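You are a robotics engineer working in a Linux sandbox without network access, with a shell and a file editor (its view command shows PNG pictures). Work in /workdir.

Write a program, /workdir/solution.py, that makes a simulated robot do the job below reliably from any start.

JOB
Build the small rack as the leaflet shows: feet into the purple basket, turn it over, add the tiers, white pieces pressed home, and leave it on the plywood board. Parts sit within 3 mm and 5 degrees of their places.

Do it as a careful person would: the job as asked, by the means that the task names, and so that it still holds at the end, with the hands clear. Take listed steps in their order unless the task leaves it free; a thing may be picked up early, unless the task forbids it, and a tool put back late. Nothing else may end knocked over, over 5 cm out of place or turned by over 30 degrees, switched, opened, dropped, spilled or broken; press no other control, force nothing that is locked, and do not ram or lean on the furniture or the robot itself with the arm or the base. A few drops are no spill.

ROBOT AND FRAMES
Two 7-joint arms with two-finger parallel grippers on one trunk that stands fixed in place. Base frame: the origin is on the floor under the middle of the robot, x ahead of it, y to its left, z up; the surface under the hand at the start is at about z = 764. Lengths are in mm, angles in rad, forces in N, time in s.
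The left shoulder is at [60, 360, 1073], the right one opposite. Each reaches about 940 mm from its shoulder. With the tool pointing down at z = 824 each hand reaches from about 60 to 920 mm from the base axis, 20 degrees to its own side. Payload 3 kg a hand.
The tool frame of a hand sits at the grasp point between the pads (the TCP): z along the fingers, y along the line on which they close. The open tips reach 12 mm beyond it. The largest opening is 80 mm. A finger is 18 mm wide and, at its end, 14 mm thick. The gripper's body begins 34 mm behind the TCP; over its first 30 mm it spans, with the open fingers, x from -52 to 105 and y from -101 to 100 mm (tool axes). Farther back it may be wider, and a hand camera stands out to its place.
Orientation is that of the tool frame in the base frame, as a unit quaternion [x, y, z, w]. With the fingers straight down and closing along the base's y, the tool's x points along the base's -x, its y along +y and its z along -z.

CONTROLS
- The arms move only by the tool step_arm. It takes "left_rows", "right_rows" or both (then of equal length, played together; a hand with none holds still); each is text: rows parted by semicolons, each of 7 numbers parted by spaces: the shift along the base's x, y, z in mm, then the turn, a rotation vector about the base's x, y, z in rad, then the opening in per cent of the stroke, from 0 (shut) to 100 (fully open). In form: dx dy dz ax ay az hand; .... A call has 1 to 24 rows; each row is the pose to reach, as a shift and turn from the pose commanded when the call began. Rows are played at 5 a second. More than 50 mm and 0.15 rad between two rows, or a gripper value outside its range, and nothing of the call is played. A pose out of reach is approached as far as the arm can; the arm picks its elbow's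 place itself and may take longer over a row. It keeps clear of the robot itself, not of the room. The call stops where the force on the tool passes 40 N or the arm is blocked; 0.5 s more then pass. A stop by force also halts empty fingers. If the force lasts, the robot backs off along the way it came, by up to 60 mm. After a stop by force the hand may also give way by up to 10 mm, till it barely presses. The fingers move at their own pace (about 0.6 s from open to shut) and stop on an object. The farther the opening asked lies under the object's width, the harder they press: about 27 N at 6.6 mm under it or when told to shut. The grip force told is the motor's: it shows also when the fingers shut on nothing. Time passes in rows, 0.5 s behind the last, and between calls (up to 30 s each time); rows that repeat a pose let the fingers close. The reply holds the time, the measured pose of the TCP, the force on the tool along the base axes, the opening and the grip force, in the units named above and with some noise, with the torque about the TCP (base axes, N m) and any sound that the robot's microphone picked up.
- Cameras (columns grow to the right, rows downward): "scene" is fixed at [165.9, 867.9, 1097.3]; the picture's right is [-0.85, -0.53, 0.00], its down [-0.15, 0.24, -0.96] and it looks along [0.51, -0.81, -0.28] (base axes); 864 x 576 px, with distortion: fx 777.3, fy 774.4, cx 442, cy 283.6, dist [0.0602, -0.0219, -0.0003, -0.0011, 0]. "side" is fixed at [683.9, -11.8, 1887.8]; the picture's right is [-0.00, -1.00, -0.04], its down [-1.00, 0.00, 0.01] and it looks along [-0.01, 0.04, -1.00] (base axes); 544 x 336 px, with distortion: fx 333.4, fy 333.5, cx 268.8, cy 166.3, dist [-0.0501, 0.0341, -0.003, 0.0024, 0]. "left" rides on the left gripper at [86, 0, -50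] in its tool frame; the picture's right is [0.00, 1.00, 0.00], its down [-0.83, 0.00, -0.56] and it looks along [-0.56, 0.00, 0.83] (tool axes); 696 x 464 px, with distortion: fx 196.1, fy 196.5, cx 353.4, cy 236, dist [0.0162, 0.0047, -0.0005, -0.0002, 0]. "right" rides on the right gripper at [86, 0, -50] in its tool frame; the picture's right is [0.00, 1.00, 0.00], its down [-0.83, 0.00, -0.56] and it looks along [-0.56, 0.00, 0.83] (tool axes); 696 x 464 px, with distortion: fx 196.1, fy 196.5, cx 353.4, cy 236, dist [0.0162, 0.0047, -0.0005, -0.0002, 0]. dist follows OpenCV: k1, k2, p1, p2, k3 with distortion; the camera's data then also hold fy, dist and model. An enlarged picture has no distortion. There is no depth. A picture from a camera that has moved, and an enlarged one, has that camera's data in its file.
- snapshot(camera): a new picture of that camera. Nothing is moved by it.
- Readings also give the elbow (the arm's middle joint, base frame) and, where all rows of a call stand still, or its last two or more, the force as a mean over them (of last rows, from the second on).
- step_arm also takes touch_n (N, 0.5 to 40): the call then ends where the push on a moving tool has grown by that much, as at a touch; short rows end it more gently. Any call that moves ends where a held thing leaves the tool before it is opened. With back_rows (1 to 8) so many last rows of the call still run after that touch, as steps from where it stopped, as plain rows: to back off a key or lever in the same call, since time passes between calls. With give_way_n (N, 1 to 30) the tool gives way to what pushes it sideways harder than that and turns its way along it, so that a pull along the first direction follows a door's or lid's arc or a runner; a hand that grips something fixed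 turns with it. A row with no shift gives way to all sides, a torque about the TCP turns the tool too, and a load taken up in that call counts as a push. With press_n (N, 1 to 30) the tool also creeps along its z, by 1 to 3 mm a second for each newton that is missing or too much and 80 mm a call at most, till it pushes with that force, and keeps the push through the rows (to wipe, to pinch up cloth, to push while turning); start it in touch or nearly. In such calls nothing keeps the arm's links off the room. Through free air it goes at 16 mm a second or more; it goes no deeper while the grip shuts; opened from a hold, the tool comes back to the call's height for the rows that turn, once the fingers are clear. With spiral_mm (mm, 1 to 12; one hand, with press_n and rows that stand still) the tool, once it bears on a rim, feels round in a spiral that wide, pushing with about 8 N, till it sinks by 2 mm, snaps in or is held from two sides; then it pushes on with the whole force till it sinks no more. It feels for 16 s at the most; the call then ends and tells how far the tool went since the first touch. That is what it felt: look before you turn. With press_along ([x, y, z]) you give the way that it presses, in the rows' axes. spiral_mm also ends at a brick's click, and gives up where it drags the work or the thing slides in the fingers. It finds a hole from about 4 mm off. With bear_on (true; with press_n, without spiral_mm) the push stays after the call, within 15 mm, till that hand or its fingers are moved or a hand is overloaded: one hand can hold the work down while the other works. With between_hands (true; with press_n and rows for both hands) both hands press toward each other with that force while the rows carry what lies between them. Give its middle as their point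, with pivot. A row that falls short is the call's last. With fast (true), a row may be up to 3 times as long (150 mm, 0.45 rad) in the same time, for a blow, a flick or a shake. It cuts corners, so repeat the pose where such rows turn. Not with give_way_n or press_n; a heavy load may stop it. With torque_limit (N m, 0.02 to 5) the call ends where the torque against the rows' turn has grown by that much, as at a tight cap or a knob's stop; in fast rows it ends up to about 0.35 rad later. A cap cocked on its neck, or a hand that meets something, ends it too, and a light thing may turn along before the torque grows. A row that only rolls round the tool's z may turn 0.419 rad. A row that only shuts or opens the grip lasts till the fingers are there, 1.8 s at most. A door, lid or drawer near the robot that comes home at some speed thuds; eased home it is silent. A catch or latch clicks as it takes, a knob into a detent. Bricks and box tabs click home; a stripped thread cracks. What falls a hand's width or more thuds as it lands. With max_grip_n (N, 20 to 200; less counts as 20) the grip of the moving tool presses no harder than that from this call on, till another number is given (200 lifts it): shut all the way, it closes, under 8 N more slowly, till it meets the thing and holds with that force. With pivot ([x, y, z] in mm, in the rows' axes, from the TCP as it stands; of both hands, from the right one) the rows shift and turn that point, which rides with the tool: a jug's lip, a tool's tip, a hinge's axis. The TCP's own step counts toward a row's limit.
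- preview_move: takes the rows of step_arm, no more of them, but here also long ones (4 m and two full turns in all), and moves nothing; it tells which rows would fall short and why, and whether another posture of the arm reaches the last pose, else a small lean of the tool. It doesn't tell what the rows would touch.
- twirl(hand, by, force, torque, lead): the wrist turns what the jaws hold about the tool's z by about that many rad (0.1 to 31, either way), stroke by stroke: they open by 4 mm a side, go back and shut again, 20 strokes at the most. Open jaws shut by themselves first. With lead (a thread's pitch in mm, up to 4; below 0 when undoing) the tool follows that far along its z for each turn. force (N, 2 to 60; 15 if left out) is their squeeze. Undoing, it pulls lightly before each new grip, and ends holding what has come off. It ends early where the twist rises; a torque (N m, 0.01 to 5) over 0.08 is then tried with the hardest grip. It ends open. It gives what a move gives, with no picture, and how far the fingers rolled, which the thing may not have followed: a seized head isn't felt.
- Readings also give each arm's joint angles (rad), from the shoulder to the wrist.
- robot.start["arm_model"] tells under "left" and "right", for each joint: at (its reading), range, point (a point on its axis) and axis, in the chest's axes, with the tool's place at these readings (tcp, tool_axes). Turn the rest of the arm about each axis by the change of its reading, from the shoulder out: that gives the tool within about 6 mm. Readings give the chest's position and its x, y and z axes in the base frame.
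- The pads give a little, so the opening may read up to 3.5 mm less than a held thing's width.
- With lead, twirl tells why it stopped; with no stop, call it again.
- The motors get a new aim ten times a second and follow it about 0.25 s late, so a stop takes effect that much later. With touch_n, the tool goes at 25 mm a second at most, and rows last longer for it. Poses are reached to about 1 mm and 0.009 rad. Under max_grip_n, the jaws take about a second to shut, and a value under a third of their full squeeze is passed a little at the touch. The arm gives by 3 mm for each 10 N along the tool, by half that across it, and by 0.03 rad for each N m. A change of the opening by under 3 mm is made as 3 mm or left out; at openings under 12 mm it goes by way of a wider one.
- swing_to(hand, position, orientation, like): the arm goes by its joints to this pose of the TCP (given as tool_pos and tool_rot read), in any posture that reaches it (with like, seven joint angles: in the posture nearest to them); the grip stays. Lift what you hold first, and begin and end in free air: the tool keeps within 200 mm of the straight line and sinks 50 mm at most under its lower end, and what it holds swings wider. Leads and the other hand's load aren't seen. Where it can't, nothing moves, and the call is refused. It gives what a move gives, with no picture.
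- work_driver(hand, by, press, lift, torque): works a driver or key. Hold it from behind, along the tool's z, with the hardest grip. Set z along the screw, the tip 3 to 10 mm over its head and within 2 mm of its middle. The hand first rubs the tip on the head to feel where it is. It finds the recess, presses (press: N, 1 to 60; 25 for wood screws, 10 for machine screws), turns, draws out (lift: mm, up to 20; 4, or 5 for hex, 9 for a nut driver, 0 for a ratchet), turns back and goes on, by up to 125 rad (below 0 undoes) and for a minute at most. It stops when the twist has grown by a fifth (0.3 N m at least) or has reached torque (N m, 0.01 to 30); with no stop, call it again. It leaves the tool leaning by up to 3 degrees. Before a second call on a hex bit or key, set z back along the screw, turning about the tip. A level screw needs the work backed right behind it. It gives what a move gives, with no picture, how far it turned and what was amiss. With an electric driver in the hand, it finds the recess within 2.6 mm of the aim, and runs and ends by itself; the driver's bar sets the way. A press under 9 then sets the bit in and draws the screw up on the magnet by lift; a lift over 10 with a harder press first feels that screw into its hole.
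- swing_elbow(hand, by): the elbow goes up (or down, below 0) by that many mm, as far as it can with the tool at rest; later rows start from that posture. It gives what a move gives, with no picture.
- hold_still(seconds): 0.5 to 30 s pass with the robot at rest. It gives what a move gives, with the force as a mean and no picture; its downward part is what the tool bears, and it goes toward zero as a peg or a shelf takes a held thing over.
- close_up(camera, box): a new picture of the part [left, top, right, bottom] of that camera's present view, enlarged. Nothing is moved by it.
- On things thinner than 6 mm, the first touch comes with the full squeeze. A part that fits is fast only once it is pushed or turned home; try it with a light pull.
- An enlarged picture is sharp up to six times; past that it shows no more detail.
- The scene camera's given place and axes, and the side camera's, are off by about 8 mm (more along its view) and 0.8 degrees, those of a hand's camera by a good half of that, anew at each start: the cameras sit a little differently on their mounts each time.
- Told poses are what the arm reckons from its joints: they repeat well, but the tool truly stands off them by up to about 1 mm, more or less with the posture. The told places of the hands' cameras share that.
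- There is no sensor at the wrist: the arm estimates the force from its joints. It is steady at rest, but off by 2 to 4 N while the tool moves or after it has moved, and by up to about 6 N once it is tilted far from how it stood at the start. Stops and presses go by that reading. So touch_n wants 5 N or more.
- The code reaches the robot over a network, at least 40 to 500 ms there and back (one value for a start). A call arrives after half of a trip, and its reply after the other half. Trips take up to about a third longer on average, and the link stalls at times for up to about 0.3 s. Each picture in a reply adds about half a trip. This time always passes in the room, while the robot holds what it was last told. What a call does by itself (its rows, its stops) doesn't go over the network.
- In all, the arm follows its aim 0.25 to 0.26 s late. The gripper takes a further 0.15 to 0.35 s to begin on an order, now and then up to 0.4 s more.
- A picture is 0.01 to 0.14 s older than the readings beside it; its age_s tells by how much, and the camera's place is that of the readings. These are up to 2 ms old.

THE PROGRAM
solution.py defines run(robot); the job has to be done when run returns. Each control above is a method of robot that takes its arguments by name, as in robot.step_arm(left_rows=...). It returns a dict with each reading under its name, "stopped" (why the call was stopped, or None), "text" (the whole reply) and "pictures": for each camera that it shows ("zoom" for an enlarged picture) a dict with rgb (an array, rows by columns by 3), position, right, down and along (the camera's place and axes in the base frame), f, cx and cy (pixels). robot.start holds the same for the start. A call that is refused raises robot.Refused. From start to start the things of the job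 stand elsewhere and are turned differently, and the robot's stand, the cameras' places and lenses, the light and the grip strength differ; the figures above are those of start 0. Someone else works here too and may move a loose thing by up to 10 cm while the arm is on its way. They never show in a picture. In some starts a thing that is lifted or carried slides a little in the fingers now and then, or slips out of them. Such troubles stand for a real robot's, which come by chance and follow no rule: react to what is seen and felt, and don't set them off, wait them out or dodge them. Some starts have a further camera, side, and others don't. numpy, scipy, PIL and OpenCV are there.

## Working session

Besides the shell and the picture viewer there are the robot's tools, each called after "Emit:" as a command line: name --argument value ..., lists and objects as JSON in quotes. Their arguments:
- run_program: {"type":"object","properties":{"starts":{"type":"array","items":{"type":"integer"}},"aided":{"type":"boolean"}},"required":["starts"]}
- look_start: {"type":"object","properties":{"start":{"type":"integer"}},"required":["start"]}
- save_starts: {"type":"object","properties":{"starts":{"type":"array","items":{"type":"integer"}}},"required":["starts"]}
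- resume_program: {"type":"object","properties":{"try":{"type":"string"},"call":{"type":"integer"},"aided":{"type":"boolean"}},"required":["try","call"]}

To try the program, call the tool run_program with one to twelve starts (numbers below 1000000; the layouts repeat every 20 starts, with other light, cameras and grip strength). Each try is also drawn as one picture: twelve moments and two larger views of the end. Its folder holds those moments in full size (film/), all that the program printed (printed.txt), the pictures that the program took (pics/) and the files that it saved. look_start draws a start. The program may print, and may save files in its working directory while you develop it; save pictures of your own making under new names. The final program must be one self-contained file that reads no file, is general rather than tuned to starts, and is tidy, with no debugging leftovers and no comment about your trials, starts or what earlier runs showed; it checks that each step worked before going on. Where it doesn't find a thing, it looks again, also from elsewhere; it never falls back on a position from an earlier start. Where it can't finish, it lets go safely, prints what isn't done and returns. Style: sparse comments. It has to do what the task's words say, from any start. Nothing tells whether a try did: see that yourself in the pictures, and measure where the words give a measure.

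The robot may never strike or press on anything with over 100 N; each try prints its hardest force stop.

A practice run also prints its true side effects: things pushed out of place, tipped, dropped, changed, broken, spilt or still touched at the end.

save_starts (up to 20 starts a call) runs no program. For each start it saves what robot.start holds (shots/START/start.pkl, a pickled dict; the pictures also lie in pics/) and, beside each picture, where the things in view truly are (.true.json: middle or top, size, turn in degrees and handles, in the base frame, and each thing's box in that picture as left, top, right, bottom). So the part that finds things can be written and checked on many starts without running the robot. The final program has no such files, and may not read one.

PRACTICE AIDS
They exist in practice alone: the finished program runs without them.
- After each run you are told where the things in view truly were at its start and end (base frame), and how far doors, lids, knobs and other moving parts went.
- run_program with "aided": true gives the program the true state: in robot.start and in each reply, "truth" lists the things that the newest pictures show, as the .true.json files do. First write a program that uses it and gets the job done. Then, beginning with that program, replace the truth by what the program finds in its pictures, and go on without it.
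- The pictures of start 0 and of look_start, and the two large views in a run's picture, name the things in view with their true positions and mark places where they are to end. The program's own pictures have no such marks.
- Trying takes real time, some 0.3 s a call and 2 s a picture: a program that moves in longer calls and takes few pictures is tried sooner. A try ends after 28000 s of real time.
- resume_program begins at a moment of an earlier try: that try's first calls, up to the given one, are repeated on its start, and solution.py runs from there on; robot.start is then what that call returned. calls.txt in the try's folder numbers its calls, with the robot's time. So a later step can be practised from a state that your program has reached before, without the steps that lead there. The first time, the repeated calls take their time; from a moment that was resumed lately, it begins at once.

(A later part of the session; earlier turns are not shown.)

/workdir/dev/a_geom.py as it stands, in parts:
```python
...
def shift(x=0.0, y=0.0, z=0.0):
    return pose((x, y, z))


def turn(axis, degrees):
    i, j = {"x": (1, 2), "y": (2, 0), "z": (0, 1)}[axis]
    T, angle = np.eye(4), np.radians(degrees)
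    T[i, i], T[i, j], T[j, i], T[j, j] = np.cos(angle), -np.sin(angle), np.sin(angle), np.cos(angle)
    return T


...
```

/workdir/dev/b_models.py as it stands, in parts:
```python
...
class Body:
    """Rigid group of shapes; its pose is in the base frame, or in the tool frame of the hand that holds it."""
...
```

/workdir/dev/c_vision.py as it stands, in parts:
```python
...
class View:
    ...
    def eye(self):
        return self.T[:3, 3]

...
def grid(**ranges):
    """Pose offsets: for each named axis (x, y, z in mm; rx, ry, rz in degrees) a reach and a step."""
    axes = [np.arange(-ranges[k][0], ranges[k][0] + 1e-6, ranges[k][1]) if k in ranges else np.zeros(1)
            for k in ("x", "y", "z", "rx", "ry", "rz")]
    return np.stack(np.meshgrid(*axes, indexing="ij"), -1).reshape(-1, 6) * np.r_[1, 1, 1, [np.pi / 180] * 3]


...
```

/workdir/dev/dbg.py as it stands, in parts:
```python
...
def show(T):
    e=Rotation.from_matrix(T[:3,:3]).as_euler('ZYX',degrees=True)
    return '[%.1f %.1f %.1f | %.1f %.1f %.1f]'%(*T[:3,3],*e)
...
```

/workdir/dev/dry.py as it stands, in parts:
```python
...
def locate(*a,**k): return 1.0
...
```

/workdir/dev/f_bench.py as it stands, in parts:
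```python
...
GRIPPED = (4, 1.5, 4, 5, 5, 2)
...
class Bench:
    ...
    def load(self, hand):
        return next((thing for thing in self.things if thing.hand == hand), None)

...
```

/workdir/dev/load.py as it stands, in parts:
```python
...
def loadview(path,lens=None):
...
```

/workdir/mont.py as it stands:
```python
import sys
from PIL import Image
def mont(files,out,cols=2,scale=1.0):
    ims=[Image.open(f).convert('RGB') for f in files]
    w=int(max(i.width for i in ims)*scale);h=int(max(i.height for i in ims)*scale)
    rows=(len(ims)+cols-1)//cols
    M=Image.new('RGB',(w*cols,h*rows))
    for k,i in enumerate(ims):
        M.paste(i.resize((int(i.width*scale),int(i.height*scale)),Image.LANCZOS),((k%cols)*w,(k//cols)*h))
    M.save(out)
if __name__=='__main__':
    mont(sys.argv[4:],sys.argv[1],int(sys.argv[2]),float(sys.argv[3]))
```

Emit:
run_program --starts '[25,30]' --aided true

```text
start 25: the program ran to its end; ended at 592 s after 331 calls; force stops 0; side effects: none; picture: runs/014_start25/film.png
truly, at the start (base frame, mm): plywood board top [635.0, 160.0, 772.0], turned -90.0 degrees; purple basket middle [655.0, 160.0, 795.0], turned -90.0 degrees; small pink basket middle [547.0, 435.0, 795.0], turned -90.0 degrees; small blue basket middle [547.0, -115.0, 795.0], turned -90.0 degrees; small foot panel middle [715.0, 335.0, 801.0], turned -90.0 degrees; small foot panel middle [715.0, -15.0, 801.0], turned -90.0 degrees; small side panel middle [715.0, 455.0, 821.0], turned -90.0 degrees; small side panel middle [715.0, -135.0, 821.0], turned -90.0 degrees; small side panel middle [715.0, 515.0, 821.0], turned -90.0 degrees; small side panel middle [715.0, -195.0, 821.0], turned -90.0 degrees; arched handle middle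 [715.0, 395.0, 800.0], turned -90.0 degrees; arched handle middle [715.0, -75.0, 800.0], turned -90.0 degrees; rack parts board middle [635.0, 160.0, 774.0], turned -90.0 degrees; rack leaflet middle [942.0, 230.0, 897.0], turned -94.0 degrees
truly, at the end (base frame, mm): plywood board top [635.0, 160.0, 772.0], turned -90.0 degrees; purple basket middle [551.0, 117.0, 821.0], turned -90.0 degrees; small pink basket middle [551.0, 116.0, 923.0], turned -90.0 degrees; small blue basket middle [551.0, 117.0, 1025.0], turned -90.0 degrees; small foot panel middle [550.0, 32.0, 800.0], turned -90.0 degrees; small foot panel middle [551.0, 202.0, 800.0], turned -90.0 degrees; small side panel middle [551.0, 202.0, 881.0], turned -90.0 degrees; small side panel middle [551.0, 32.0, 881.0], turned -90.0 degrees; small side panel middle [551.0, 202.0, 983.0], turned -90.0 degrees; small side panel middle [551.0, 31.0, 983.0], turned -90.0 degrees; arched handle middle [552.0, 202.0, 1064.0], turned -90.0 degrees; arched handle middle [551.0, 31.0, 1064.0], turned -90.0 degrees
truly, parts that move: right tool box catch turns from 0 (shut) to 100 (open) degrees: 0 at the start, 0 to 0 on the way, 0 at the end
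The rack is built and stands on the board.

start 30: the program ran to its end; ended at 1475 s after 627 calls; force stops 0; side effects: none; picture: runs/014_start30/film.png
truly, at the start (base frame, mm): plywood board top [735.0, 210.0, 772.0], turned -90.0 degrees; purple basket middle [755.0, 210.0, 795.0], turned -90.0 degrees; small pink basket middle [647.0, 485.0, 795.0], turned -90.0 degrees; small blue basket middle [647.0, -65.0, 795.0], turned -90.0 degrees; small foot panel middle [815.0, 385.0, 801.0], turned -90.0 degrees; small foot panel middle [815.0, 35.0, 801.0], turned -90.0 degrees; small side panel middle [815.0, 505.0, 821.0], turned -90.0 degrees; small side panel middle [815.0, -85.0, 821.0], turned -90.0 degrees; small side panel middle [815.0, 565.0, 821.0], turned -90.0 degrees; small side panel middle [815.0, -145.0, 821.0], turned -90.0 degrees; arched handle middle [815.0, 445.0, 800.0], turned -90.0 degrees; arched handle middle [815.0, -25.0, 800.0], turned -90.0 degrees; rack parts board middle [735.0, 210.0, 774.0], turned -90.0 degrees
truly, at the end (base frame, mm): plywood board top [735.0, 210.0, 772.0], turned -90.0 degrees; purple basket middle [736.0, 113.0, 821.0], turned -61.0 degrees; small pink basket middle [738.0, 110.0, 924.0], turned -61.0 degrees; small blue basket middle [745.0, 96.0, 995.0], turned -60.0 degrees; small foot panel middle [778.0, 39.0, 801.0], turned -61.0 degrees; small foot panel middle [694.0, 187.0, 800.0], turned -61.0 degrees; small side panel middle [695.0, 185.0, 882.0], turned -61.0 degrees; small side panel middle [782.0, 32.0, 986.0], turned -61.0 degrees; small side panel middle [696.0, 185.0, 984.0], turned -60.0 degrees; small side panel middle [779.0, 38.0, 882.0], turned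 -61.0 degrees; arched handle middle [815.0, 445.0, 800.0], turned -90.0 degrees; arched handle middle [815.0, -25.0, 800.0], turned -90.0 degrees
truly, parts that move: right tool box catch turns from 0 (shut) to 100 (open) degrees: 0 at the start, 0 to 0 on the way, 0 at the end
Trouble: the blue part is not seen in its place
Trouble: the blue part was not found again
Trouble: the left arm fell short
Trouble: the blue part was not found again
Trouble: the blue part was not found again
Trouble: no hand can get at the blue part
Trouble: no hand can get at the blue part
Trouble: no hand can get at the blue part
Trouble: no hand can get at the blue part
Trouble: no hand can get at the blue part
Trouble: no hand can get at the blue part
Trouble: no hand can get at the blue part
Trouble: no hand can get at the blue part
Not done, still to be fitted: blue, handle, handle
```

```bash
cd /workdir/runs; grep -v -E "^      #|  push|^calibrate |^piece " 014_start30/log.txt | cut -c1-210 | head -150
```

```text
overview [731.0 207.0 772.0 | 90.0 0.0 0.0] 0.76 [[0.9, 0.46, 0.45], [0.91, 0.53, 0.44], [0.93, 0.46, 0.31]]
calibrated left [647.5 484.7 818.5 | 89.9 0.1 -0.1] 0.95 [-0.   2.1  5.4 -3.2 -0.3  4.8]
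calibrated right [647.4 -64.2 818.4 | 89.9 0.1 -0.0] 0.92 [1.5 0.6 0.7 2.5 2.8 8.9]
spot purple [(0.5, '[745.7 224.8 816.2 | 90.2 -1.2 1.5]'), (0.91, '[755.1 209.5 772.7 | 89.9 0.0 179.9]')]
spot pink [(0.97, '[647.6 484.6 817.9 | 89.9 0.3 -0.2]'), (0.46, '[659.0 500.6 773.1 | 90.4 -1.1 -177.1]')]
spot blue [(0.93, '[647.1 -64.7 818.4 | 90.0 -0.1 -0.3]'), (0.42, '[648.3 -64.4 780.3 | 89.8 -0.7 -179.6]')]
pieces [('handle', 0.85), ('foot', 0.84), ('handle', 0.9), ('foot', 0.88), ('side', 0.83), ('side', 0.84), ('side', 0.9), ('side', 0.88)]
board [736.0 207.0 772.3 | 90.0 0.0 0.0]
choose [[66.0, 87.0], [68.0, 90.0]] 1 0
PICK left foot [815.2 384.4 818.6 | -0.1 -0.0 -0.3] [0.0 0.0 34.0 | 180.0 0.0 180.0] (6, 0.0, True) 30 35.77 81.2
confirm foot [815.1 384.6 784.1 | -0.1 -0.1 -0.1] 0.96 v027_left
gap 4.9
SEAT left foot [755.0 123.9 833.9 | -0.0 0.1 -0.4] 646.59 116.3
held foot [-0.3 -0.3 -0.4 | -0.0 0.1 -1.7] [0.96] v028_left
confirm purple [755.2 209.5 772.5 | 89.9 0.1 180.0] 0.89 v028_left
held foot [0.3 -0.4 -0.1 | 0.1 0.0 -0.1] [0.96] v029_left
confirm purple [754.9 209.6 772.5 | 89.9 0.1 180.0] 0.98 v029_left
misfit foot [-0.1 0.1 0.2 | 0.0 0.1 0.7] 0.98 0.95 [756.2 206.0 772.4 | 90.1 0.1 179.9] v030_left
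choose [[87.0]] 0 0
PICK left foot [813.9 35.1 821.1 | 0.1 -21.1 -0.5] [-0.8 0.0 36.0 | 180.0 21.0 180.0] (6, 12.6, True) 30 56.65 146.5
confirm foot [815.0 34.8 784.2 | -0.1 -0.1 -0.0] 0.96 v032_left
gap 5.4
SEAT left foot [755.5 291.1 835.0 | 0.4 -20.9 -0.6] 548.42 159.1
held foot [-0.3 -0.1 0.2 | -0.2 0.1 0.9] [0.9] v033_left
confirm purple [756.2 205.9 772.3 | 90.1 -0.0 179.9] 0.97 v033_left
held foot [0.3 0.1 -0.1 | 0.2 0.0 0.1] [0.88] v034_left
confirm purple [756.0 206.0 772.4 | 90.2 -0.1 179.9] 0.94 v034_left
misfit foot [0.2 -0.0 0.1 | 0.0 0.1 -0.3] 0.87 0.97 [757.6 205.3 772.5 | 90.8 0.1 179.9] v035_left
PICK left purple [756.3 290.4 833.3 | 0.8 -0.1 -0.1] [85.0 -0.0 -61.0 | -90.0 0.0 0.0] (6, 0.0, False) 30 30.89 192.8
confirm purple [757.6 205.4 772.1 | 90.8 0.1 179.9] 0.91 v037_left
gap 5.3
held purple [-0.0 -0.3 -0.5 | -0.2 0.1 -1.8] [0.93] v038_left
HAND OVER left purple [606.0 7.0 1032.3 | 152.9 12.0 -80.9] [618.4 -45.8 1133.0 | 122.3 -75.9 129.2] [0.0 55.5 -8.0 | -180.0 0.0 -171.0] 207.9
held purple [0.8 -0.2 -0.8 | -0.3 0.2 -3.6] [0.89] v039_right
held purple [-0.1 0.2 0.7 | -0.1 -0.1 0.0] [0.9] v040_right
gap 9.2
  unwound right
held purple [-0.5 -0.2 1.3 | 0.3 0.5 0.4] [0.79] v041_right
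set down stopped in row 8 (right hand): the force on the tool changed by as much as was asked; the commanded pose now lies on the row's line, as far along as the tool got [661.5 177.3 843.9 | 90.0 0.5 -0.5]
confirm purple [661.2 177.8 844.3 | 90.2 0.1 -0.0] 0.9 v042_right
choose [[64.0, 68.0, 244.0, 251.0], [68.0, 72.0, 78.0, 85.0], [66.0, 70.0, 244.0, 251.0], [69.0, 73.0, 79.0, 85.0]] 0 0
PICK left side [815.7 504.4 853.6 | -0.0 -7.2 -0.2] [0.3 0.0 69.2 | 180.0 7.0 180.0] (6, 4.2, True) 30 39.01 255.1
confirm side [815.4 504.4 784.1 | -0.0 -0.1 -0.1] 0.95 v043_left
gap 5.3
SEAT left side [661.5 262.8 913.4 | 0.3 -6.9 -0.4] 498.44 274.2
held side [0.4 0.2 0.2 | 0.1 0.0 -0.3] [0.95] v044_left
confirm purple [661.4 176.6 844.2 | 90.3 0.2 -0.1] 0.99 v044_left
held side [-0.4 -0.2 -0.3 | -0.1 0.0 0.0] [0.94] v045_left
confirm purple [661.4 176.6 844.1 | 90.3 0.3 -0.2] 0.99 v045_left
misfit side [0.1 -0.3 0.5 | 0.0 -0.2 0.2] 0.95 0.96 [661.5 175.6 844.3 | 90.3 0.3 0.1] v046_left
choose [[72.0, 78.0, 85.0], [70.0, 244.0, 251.0], [73.0, 79.0, 85.0]] 0 1
PICK right side [815.6 -144.4 854.0 | -0.0 -13.8 -0.1] [0.5 0.0 70.0 | 180.0 14.0 180.0] (6, 8.4, True) 30 44.46 303.3
confirm side [814.9 -144.1 784.4 | -0.0 0.2 -0.1] 0.93 v048_right
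gap 5.4
SEAT right side [662.9 91.0 915.0 | 0.3 -14.0 -0.6] 628.65 322.1
held side [-0.2 0.4 0.1 | 0.1 0.1 0.7] [0.91] v049_right
confirm purple [661.7 176.9 844.3 | 90.3 0.1 0.2] 0.95 v049_right
held side [-0.0 0.4 -0.0 | -0.0 -0.1 0.0] [0.93] v050_right
confirm purple [661.9 176.7 844.2 | 90.4 -0.1 0.1] 0.94 v050_right
misfit side [0.0 0.0 0.4 | 0.0 -0.1 0.0] 0.9 0.95 [664.0 175.5 844.1 | 90.0 0.0 0.0] v051_left
choose [[65.0]] 0 0
PICK left pink [592.1 484.7 809.7 | -90.1 -0.3 9.2] [0.0 55.5 -8.0 | 0.0 0.0 171.0] (16, 0.0, True) 40 36.5 361.2
confirm pink [647.2 484.7 818.3 | 89.9 0.1 -0.1] 0.94 v053_left
gap 9.2
SEAT left pink [608.2 175.5 937.9 | -90.0 0.1 8.9] 464.66 375.9
held pink [0.4 0.6 -0.6 | 0.0 0.0 0.7] [0.91] v054_left
confirm purple [664.0 175.6 843.9 | 89.9 0.1 -0.0] 0.94 v054_left
held pink [0.1 -0.1 -0.0 | 0.1 0.0 0.1] [0.91] v055_left
misfit pink [0.3 -0.2 -0.3 | -0.1 0.1 0.1] 0.96 0.97 [664.8 174.9 844.6 | 89.8 -0.1 -0.1] v056_left
choose [[70.0, 251.0], [73.0, 85.0]] 0 0
PICK left side [816.1 564.4 854.1 | 0.0 -14.1 -0.2] [0.5 0.0 70.0 | 180.0 14.0 180.0] (6, 8.4, True) 30 44.31 408.3
confirm side [815.4 564.7 784.1 | -0.0 -0.2 -0.0] 0.95 v058_left
gap 5.4
SEAT left side [665.6 259.2 1017.2 | -0.0 -14.2 -0.1] 494.15 422.1
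held side [-0.3 -0.0 -0.2 | 0.1 0.0 -0.1] [0.87] v059_left
confirm purple [665.2 175.1 844.0 | 89.8 0.1 -0.0] 0.96 v059_left
held side [0.2 -0.5 0.0 | -0.2 0.1 -0.1] [0.95] v060_left
confirm purple [665.0 174.8 844.1 | 89.8 0.2 -0.0] 0.97 v060_left
misfit side [0.1 -0.0 -0.1 | 0.1 -0.0 0.0] 0.95 0.95 [665.1 174.8 844.4 | 89.9 0.2 -0.0] v061_left
choose [[85.0]] 0 0
PICK right side [815.1 -84.4 855.3 | 0.1 -21.0 -0.3] [0.5 0.0 70.7 | 180.0 21.0 180.0] (6, 12.6, True) 30 50.79 452.0
confirm side [815.2 -83.9 784.5 | -0.0 0.1 -0.1] 0.9 v063_right
gap 5.4
SEAT right side [665.5 90.3 1017.4 | -0.2 -20.8 0.0] 622.84 471.2
held side [0.1 0.7 0.1 | 0.0 -0.2 0.7] [0.86] v064_right
confirm purple [664.9 176.1 844.5 | 89.9 0.1 0.2] 0.96 v064_right
held side [0.1 -0.2 -0.1 | 0.5 0.1 0.2] [0.82] v065_right
confirm purple [665.0 176.1 844.4 | 89.8 0.1 0.1] 0.95 v065_right
misfit side [-0.2 0.1 -0.1 | 0.0 -0.1 0.3] 0.91 0.95 [665.2 175.5 844.2 | 90.2 0.1 -0.0] v066_left
choose [[63.0]] 0 0
PICK left blue [591.7 -64.7 810.1 | -90.0 0.1 9.3] [0.0 55.5 -8.0 | 0.0 0.0 171.0] (16, 0.0, True) 40 32.41 508.2
confirm blue [646.7 -65.1 818.4 | 89.9 0.1 -0.1] 0.95 v068_left
gap 9.2
SEAT left blue [609.6 176.3 1040.1 | -89.7 -0.1 9.0] 488.03 523.6
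held blue [3.2 0.5 -0.2 | -0.5 -0.4 0.7] [0.65, 0.59] v069_left
confirm purple [665.4 175.5 843.7 | 90.1 0.1 -0.1] 0.94 v069_left
held blue [-16.2 0.2 -1.6 | -0.1 -5.2 -0.1] [0.61, 0.69] v070_left
misfit blue [-0.9 -0.7 -2.7 | -0.1 -0.9 -2.2] 0.3 0.85 [665.0 172.7 844.4 | 87.2 0.1 -0.1] v071_left
TROUBLE the blue part is not seen in its place 
spot blue []
  trials blue [0.48 0.48 0.45 0.42 0.42 0.41 0.41 0.43 0.4  0.45]
sight blue [736.3 180.4 940.8 | -159.4 -36.0 -158.6] 0.5 v073_left
spot blue []
  trials blue [0.44 0.46 0.53 0.43 0.48 0.48 0.46 0.51 0.5  0.49]
sight blue [708.4 210.5 901.9 | 146.9 -72.4 175.3] 0.56 v077_left
spot blue []
  trials blue [0.43 0.39 0.4  0.44 0.38 0.42 0.45 0.39 0.38 0.48]
sight blue [731.7 131.8 944.6 | 2.1 46.6 145.5] 0.48 v081_left
spot blue []
  trials blue [0.45 0.54 0.5  0.53 0.45 0.55 0.46 0.55 0.52 0.54]
sight blue [778.0 274.5 857.2 | -9.5 77.7 -13.3] 0.55 v085_left
spot blue [(0.52, '[1003.0 28.2 802.4 | 175.7 -1.7 1.8]')]
  trials blue [0.32 0.46 0.36 0.38 0.39 0.52 0.4  0.39 0.54 0.48]
sight blue [698.6 182.5 1034.8 | 47.2 9.9 16.3] 0.54 v089_right
spot blue []
  trials blue [0.47 0.5  0.52 0.48 0.52 0.55 0.49 0.51 0.53 0.43]
sight blue [793.0 196.4 876.1 | -8.7 14.3 -86.6] 0.58 v093_left
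spot blue []
  trials blue [0.   0.   0.   0.   0.   0.15 0.   0.   0.  ]
sight blue [664.5 654.4 1098.1 | -102.4 9.9 -163.3] 0.68 v097_left
spot blue []
  trials blue []
sight blue [665.6 167.8 1027.1 | 91.8 -14.1 175.1] 0.54 v101_left
TROUBLE the blue part was not found again 
spot blue []
  trials blue [0.48 0.46 0.46 0.52 0.5  0.46 0.46 0.43 0.47 0.41]
sight blue [736.4 153.0 963.0 | -1.2 23.5 146.5] 0.52 v105_left
spot blue []
  trials blue [0.46 0.52 0.44 0.51 0.47 0.53 0.49 0.49 0.52 0.51]
sight blue [732.9 195.7 905.2 | -161.1 -59.3 -113.9] 0.55 v109_left
spot blue []
  trials blue [0.4  0.48 0.48 0.4  0.4  0.42 0.47 0.47 0.44 0.36]
sight blue [797.5 122.3 898.5 | 165.1 -24.3 132.6] 0.48 v113_left
spot blue []
  trials blue [0.49 0.27 0.42 0.33 0.37 0.32 0.38 0.42 0.31 0.41]
sight blue [719.0 263.5 894.4 | 177.3 -19.2 171.0] 0.49 v117_left
spot blue [(0.46, '[986.2 45.6 804.2 | 29.1 1.2 -1.1]'), (0.39, '[995.7 40.1 763.4 | 28.0 -0.3 -178.6]')]
  trials blue [0.41 0.39 0.33 0.44 0.33 0.31 0.37 0.36 0.32 0.44]
sight blue [986.2 45.6 804.2 | 29.1 1.2 -1.1] 0.46 v121_right
  short left
TROUBLE the left arm fell short 
spot blue []
  trials blue [0.51 0.49 0.48 0.5  0.45 0.49 0.5  0.54 0.41 0.44]
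sight blue [795.5 71.8 931.0 | -15.2 25.3 132.2] 0.54 v127_left
spot blue []
  trials blue [0.47 0.47 0.48 0.47 0.44 0.5  0.38 0.44 0.53 0.47]
sight blue [794.2 196.1 881.6 | -32.9 69.2 -25.2] 0.53 v131_left
spot blue []
  trials blue [0.41 0.36 0.34 0.33 0.41 0.39 0.4  0.39 0.4  0.43]
sight blue [810.9 -33.9 930.2 | -76.9 20.7 144.6] 0.47 v135_left
```

View /workdir/runs/014_start30/film.png

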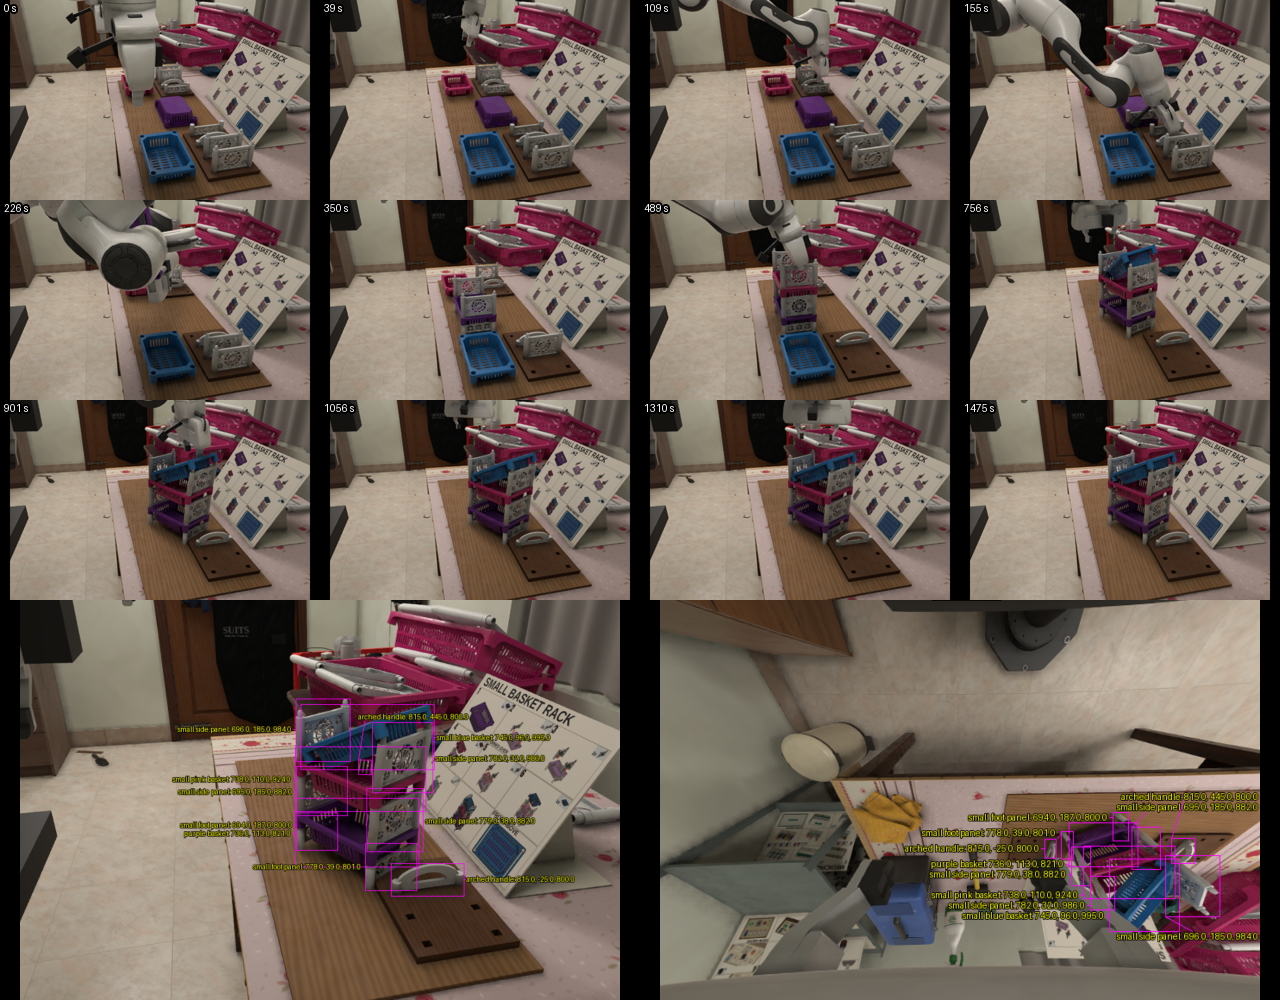

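```bash
cd /workdir/runs/014_start30; ls | grep -E "v06[89]|v07[0-2]"; python /workdir/mont.py /workdir/tmp/m.png 2 0.9 v069_left_held.jpg v070_left_held.jpg v054_left_held.jpg v071_left_misfit.jpg; grep -n -A40 "PICK left blue" log.txt | cut -c1-200
```

```text
v068_left.pkl
v068_left_blue.jpg
v069_left.pkl
v069_left_held.jpg
v069_left_purple.jpg
v070_left.pkl
v070_left_held.jpg
v071_left.pkl
v071_left_misfit.jpg
v072_left.pkl
344:PICK left blue [591.7 -64.7 810.1 | -90.0 0.1 9.3] [0.0 55.5 -8.0 | 0.0 0.0 171.0] (16, 0.0, True) 40 32.41 508.2
345-      #256 t516 l p[585. -64. 851.] e[ 0.1  0.4 -0.4] a[ 0.3  0.2 -0. ] F[-0.  0.  1.] gap40.0 st564 w[ 11.  35. -41.] q[ 17.  39.  25. 102. -34.  39. -28.] 
346-confirm blue [646.7 -65.1 818.4 | 89.9 0.1 -0.1] 0.95 v068_left
347-      #258 t518 l p[588. -65. 834.] e[0.2 0.2 0.6] a[-0.  -0.   0.1] F[-1.  0.  1.] gap40.0 st566 w[ 11.  33. -41.] q[ 18.  41.  24. 102. -35.  38. -27.] 
348-      #259 t520 l p[591. -64. 810.] e[-0.   0.6 -0.2] a[-0.  -0.   0.1] F[-0.  1.  1.] gap40.0 st571 w[ 11.  33. -41.] q[ 19.  44.  22. 100. -36.  36. -27.] 
349-      #260 t522 l p[591. -64. 810.] e[-0.   0.6 -0.1] a[-0.  -0.   0.1] F[-0.  1.  2.] gap9.2 st571 w[ 11.  33. -41.] q[ 19.  44.  22. 100. -36.  36. -27.] 
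350-gap 9.2
351-      #261 t524 l p[591. -64. 826.] e[-0.   0.7 -0.2] a[-0.  -0.   0.1] F[-1.  0.  0.] gap9.2 st569 w[ 11.  33. -41.] q[ 18.  42.  23. 101. -35.  37. -27.] 
352-SEAT left blue [609.6 176.3 1040.1 | -89.7 -0.1 9.0] 488.03 523.6
353-      #262 t528 l p[ 674.  176. 1093.] e[-0.3  0.5 -0.4] a[0.  0.  0.1] F[-0. -1.  0.] gap9.2 st564 w[  3.  57. -70.] q[ -7.  12.  27. 104. -10.  57. -67.] 
354-held blue [3.2 0.5 -0.2 | -0.5 -0.4 0.7] [0.65, 0.59] v069_left
355-confirm purple [665.4 175.5 843.7 | 90.1 0.1 -0.1] 0.94 v069_left
356-      #264 t532 l p[ 609.  173. 1088.] e[ 0.1 -0.1  0.5] a[0.3 0.3 0.1] F[ 0. -1.  0.] gap9.2 st505 w[  5.  53. -67.] q[ -8.   0.  28. 118.  -5.  53. -68.] 
357-      #265 t533 l p[ 610.  173. 1058.] e[0.9 0.3 1.8] a[-0.2 -0.   0.1] F[1. 1. 3.] gap9.2 st492 w[  5.  48. -67.] q[ -8.   2.  27. 121.  -6.  48. -67.] 
358-held blue [-16.2 0.2 -1.6 | -0.1 -5.2 -0.1] [0.61, 0.69] v070_left
359-      #267 t536 l p[ 609.  190. 1054.] e[0.4 0.8 0.8] a[-0.3  0.   0.2] F[-0. -0.  1.] gap9.4 st492 w[ 11.  50. -63.] q[ -7.   2.  27. 121. -12.  50. -63.] 
360-      #268 t538 l p[ 609.  190. 1050.] e[0.2 0.3 1.9] a[-0.6 -0.2  0.3] F[-0.  1.  4.] gap9.4 st489 w[ 11.  49. -63.] q[ -7.   2.  27. 121. -12.  49. -63.] 
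361-  push [ 0.2  0.3 10.9] [-0.  1.  4.] 
362-      #269 t540 l p[ 609.  189. 1046.] e[0.9 0.3 1.7] a[-0.6 -0.2  0.4] F[0. 0. 4.] gap9.4 st488 w[ 11.  49. -62.] q[ -7.   3.  27. 122. -12.  49. -63.] 
363-  push [0.7 0.  6.7] [0. 0. 4.] 
364-      #270 t542 l p[ 608.  190. 1041.] e[0.3 0.5 1.3] a[-0.6 -0.3  0.4] F[0. 0. 4.] gap9.4 st486 w[ 11.  48. -62.] q[ -7.   3.  27. 122. -12.  48. -63.] 
365-  push [-0.5  0.2  2.3] [0. 0. 4.] 
366-      #271 t543 l p[ 609.  189. 1037.] e[0.4 0.3 1.2] a[-0.6 -0.2  0.4] F[0. 0. 4.] gap9.4 st485 w[ 11.  48. -62.] q[ -7.   3.  27. 122. -13.  48. -62.] 
367-  push [ 0.  -0.1 -1.8] [0. 0. 4.] 
368-      #272 t545 l p[ 609.  189. 1034.] e[ 1.  -0.   1.8] a[-0.6 -0.2  0.3] F[0. 0. 3.] gap9.4 st485 w[ 11.  47. -62.] q[ -7.   4.  27. 122. -13.  47. -62.] 
369-  push [ 0.6 -0.4 -5.2] [0. 0. 3.] 
370-      #273 t546 l p[ 610.  189. 1034.] e[ 0.4 -0.1  0. ] a[ 0.   0.2 -0.2] F[-0.  0.  0.] gap9.4 st485 w[ 11.  47. -62.] q[ -7.   4.  27. 122. -13.  47. -62.] 
371-      #274 t548 l p[ 610.  189. 1034.] e[0.5 0.1 0.1] a[0.1 0.1 0. ] F[-0.  0.  1.] gap29.4 st485 w[ 11.  47. -62.] q[ -7.   4.  27. 122. -13.  48. -62.] 
372-      #275 t550 l p[ 603.  186. 1076.] e[0.8 0.5 0.5] a[0.1 0.1 0. ] F[-0.  0.  0.] gap29.4 st495 w[ 10.  53. -63.] q[ -7.  -0.  27. 120. -10.  53. -64.] 
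373-      #276 t552 l p[ 641.  202. 1104.] e[0.4 0.4 0.5] a[-0.1  0.3  0.1] F[2. 0. 1.] gap80.1 st551 w[ -3.  63. -33.] q[ -8.   6.  23. 107.   0.  63. -31.] 
374-      #278 t557 l p[ 641.  150. 1104.] e[ 0.8 -0.3  0.7] a[-0.2 -0.   0.1] F[-1.  0.  1.] gap80.1 st572 w[ 5. 67. 68.] q[  3.  10.  19. 102.  -9.  67.  70.] 
375-misfit blue [-0.9 -0.7 -2.7 | -0.1 -0.9 -2.2] 0.3 0.85 [665.0 172.7 844.4 | 87.2 0.1 -0.1] v071_left
376-TROUBLE the blue part is not seen in its place 
377-      #281 t563 l p[ 641.  150. 1104.] e[0. 0. 0.] a[0. 0. 0.] F[-1.  0.  1.] gap80.1 st572 w[ 5. 67. 68.] q[  3.  10.  20. 102.  -8.  67.  70.] 
378-      #282 t565 l p[ 638.  148. 1149.] e[-0.5  1.  -0. ] a[0. 0. 0.] F[ 0. -0.  0.] gap80.1 st590 w[ 5. 73. 68.] q[ 3.  9. 20. 97. -8. 73. 70.] 
379-      #283 t569 l p[ 620.  238. 1075.] e[ 0.2  1.1 -0.4] a[ 0.1 -0.  -0.3] F[-1.  0.  0.] gap80.1 st543 w[  4.  68. -39.] q[ -6.   7.  20. 109.  -6.  68. -38.] 
380-      #285 t572 l p[ 656.  177. 1089.] e[-0.2  0.4  0.1] a[ 0.1  0.2 -0.1] F[-0.  0.  0.] gap80.1 st671 w[ -6. 104.  15.] q[  1.  33.  21.  69.  -3. 104.  21.] 
381-      #287 t575 l p[ 537.  181. 1052.] e[-0.4  1.3  0.4] a[0.1 0.1 0.1] F[ 0. -1.  1.] gap80.1 st431 w[ 4. 48. 21.] q[ -2. -10.  23. 134.   2.  48.  17.] 
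382-      #289 t579 l p[ 625.  105. 1075.] e[-0.1  1.  -0.3] a[ 0.1  0.4 -0.2] F[-0. -0. -0.] gap80.1 st576 w[-5. 68. 79.] q[  1.  14.  24. 101.  -1.  67.  83.] 
383-spot blue []
384-  trials blue [0.48 0.48 0.45 0.42 0.42 0.41 0.41 0.43 0.4  0.45]
```

View /workdir/tmp/m.png

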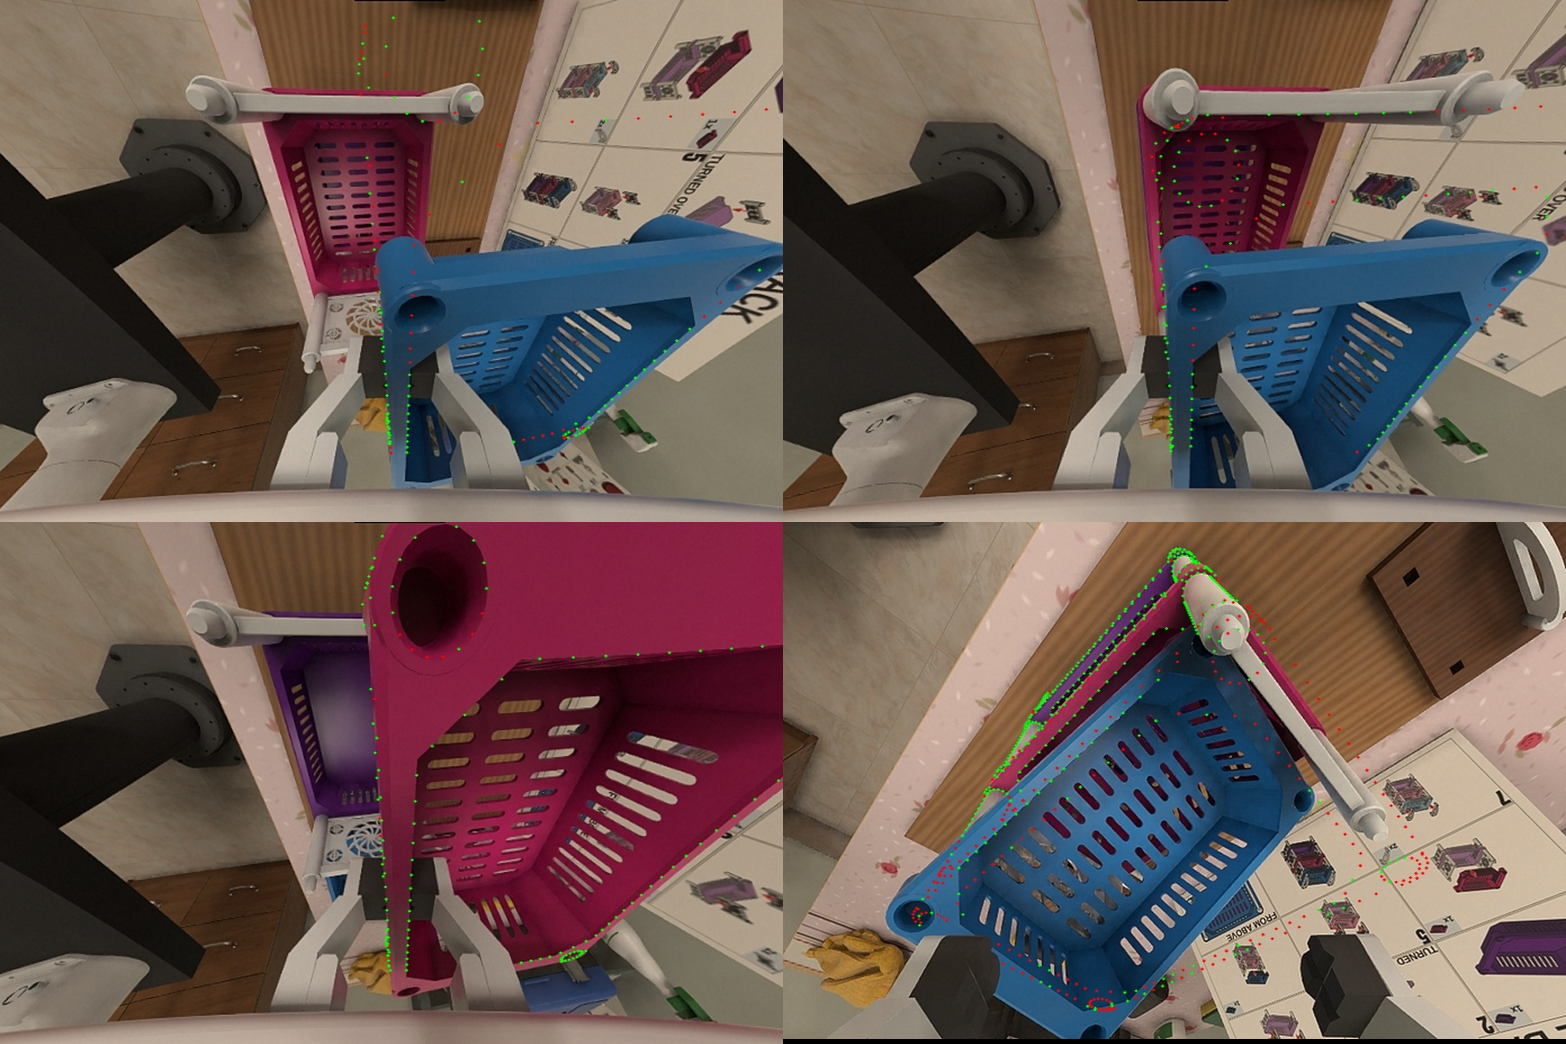

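```bash
cd /workdir; cat > tmp/t3.py <<'EOF'
exec(open('/workdir/dev/load.py').read())
for f in ('v069','v070'):
    v=loadview('/workdir/runs/014_start30/%s_left.pkl'%f)
    th=[b for b in v.things if b.hand][0]
    if f=='v069': T0=th.T
    tr=Body(th.name,np.eye(4),[(s,T0@p) for s,p in th.members]); tr.hand=th.hand
    others=[b for b in v.things if b is not th]
    best=[]
    for x in range(-60,61,15):
      for ry in (-30,-15,0,15,30):
        tr.T=shift(x)@turn('y',ry)
        sh=locate([v],tr,others,grid(x=(8,2),z=(12,2),ry=(8,2),rx=(3,3)),GRIPPED,2.0,1); best.append((sh,show(tr.T)))
    print(sorted(best)[-4:])
EOF
python tmp/t3.py; for r in runs/012_start2[469] runs/014_start25; do grep -A22 -E "^SEAT \w+ (4|7|pink|blue) " $r/log.txt | grep -E "push|SEAT" | cut -c1-60; done
```

```text
[(np.float64(0.5869565217391305), '[-0.2 0.5 -0.4 | -0.4 -0.4 0.8]'), (np.float64(0.625), '[26.6 0.5 -0.7 | -0.5 0.6 -0.1]'), (np.float64(0.6494252873563219), '[-29.8 0.7 -0.4 | -0.2 0.0 0.7]'), (np.float64(0.8306010928961749), '[-44.8 0.5 -0.0 | 0.0 -0.0 0.5]')]
[(np.float64(0.6476190476190476), '[22.8 0.5 2.7 | -0.7 -6.1 -0.6]'), (np.float64(0.664179104477612), '[-8.8 0.6 1.3 | -0.6 -6.3 -0.4]'), (np.float64(0.925), '[-45.1 0.7 -5.0 | -0.1 -6.3 0.6]'), (np.float64(0.93125), '[-45.1 0.7 -5.0 | -0.1 -6.3 0.6]')]
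SEAT left 4 [451.2 165.0 938.9 | -89.0 0.2 8.7] 327.96 279.8
  push [-0.5  0.1  8.5] [-0.  0.  0.] 
  push [0.4 0.1 4.8] [ 0.  0. -1.] 
  push [0.3 0.2 0.7] [ 0.  1. -0.] 
  push [ 0.2 -0.4  0.3] [-1.  2.  6.] 
  push [ 0.3 -0.4  0.2] [-2.  1. 12.] 
SEAT left 7 [454.0 165.5 1040.7 | -88.9 0.0 8.8] 361.85 387.
  push [0.6 0.3 8.8] [ 1. -1.  0.] 
  push [-0.3 -0.2  4.8] [ 1. -1. -0.] 
  push [-0.4 -0.1  0.9] [ 2. -0.  0.] 
  push [ 0.6 -0.3  0.4] [-0.  0.  6.] 
  push [ 0.5 -0.1  0.3] [-0. -0. 12.] 
SEAT left 4 [504.5 119.6 937.9 | -89.9 0.0 8.7] 394.94 274.1
  push [-0.5  0.5  8.9] [ 2. -0.  2.] 
  push [ 0.2 -0.2  5.1] [2. 0. 1.] 
  push [-0.1 -0.2  0.8] [2. 0. 2.] 
  push [ 0.3 -0.4  0.6] [ 0. -0.  8.] 
  push [ 0.2 -0.4  0.5] [ 1.  1. 14.] 
SEAT right 7 [506.2 120.6 1040.1 | 88.4 -0.1 -9.1] 570.34 37
  push [ 0.4 -0.3  8.9] [ 1. -1. -1.] 
  push [0.3 0.2 5.1] [ 2. -1.  0.] 
  push [-0.2 -0.5  1. ] [ 2. -2. -0.] 
  push [-0.2  0.   0.6] [ 1. -2.  7.] 
  push [-0.2  0.3  0.5] [ 0. -3. 10.] 
SEAT left 4 [505.6 121.1 938.6 | -89.9 0.2 8.8] 395.48 261.4
  push [-0.1 -0.6  8.8] [2. 1. 0.] 
  push [0.1 0.  5.4] [0. 1. 1.] 
  push [0.1 0.1 1. ] [1. 1. 0.] 
  push [ 0.2 -0.2 -0.2] [-1.  2.  5.] 
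  push [ 0.1 -0.2 -0.4] [-1.  2. 13.] 
SEAT right 7 [505.8 121.9 1040.4 | 90.2 -0.3 -9.0] 570.0 354
SEAT right 7 [505.8 121.9 1040.4 | 90.2 -0.3 -9.0] 570.0 365
  push [-0.7 -0.6  8.9] [0. 1. 1.] 
  push [0.1 0.4 5.6] [-2. -0.  0.] 
  push [-0.4 -0.5  1.4] [ 0.  2. -0.] 
  push [0.2 0.3 0.7] [-2.  1.  5.] 
  push [0.3 0.3 0.6] [-2.  1. 10.] 
SEAT left pink [494.6 116.7 939.4 | -90.2 0.5 8.8] 388.99 32
  push [0.2 0.4 8.9] [-1. -0.  1.] 
  push [0.2 0.1 5.2] [-1. -1.  1.] 
  push [-0.  -0.   1.4] [ 0. -1.  2.] 
  push [ 0.3 -0.4  0.4] [-2. -1.  8.] 
  push [ 0.3 -0.4  0.4] [-2. -1. 12.] 
SEAT right blue [494.6 115.4 1040.2 | 90.1 -0.0 -9.4] 558.16
  push [0.3 0.  9. ] [ 0. -0.  0.] 
  push [0.  0.  4.2] [ 0. -0. -0.] 
  push [0.1 0.1 0.5] [ 1. -0.  0.] 
  push [ 0.   0.1 -0.2] [-0. -1.  5.] 
  push [ 0.1  0.1 -0.3] [-1. -0. 10.] 
```

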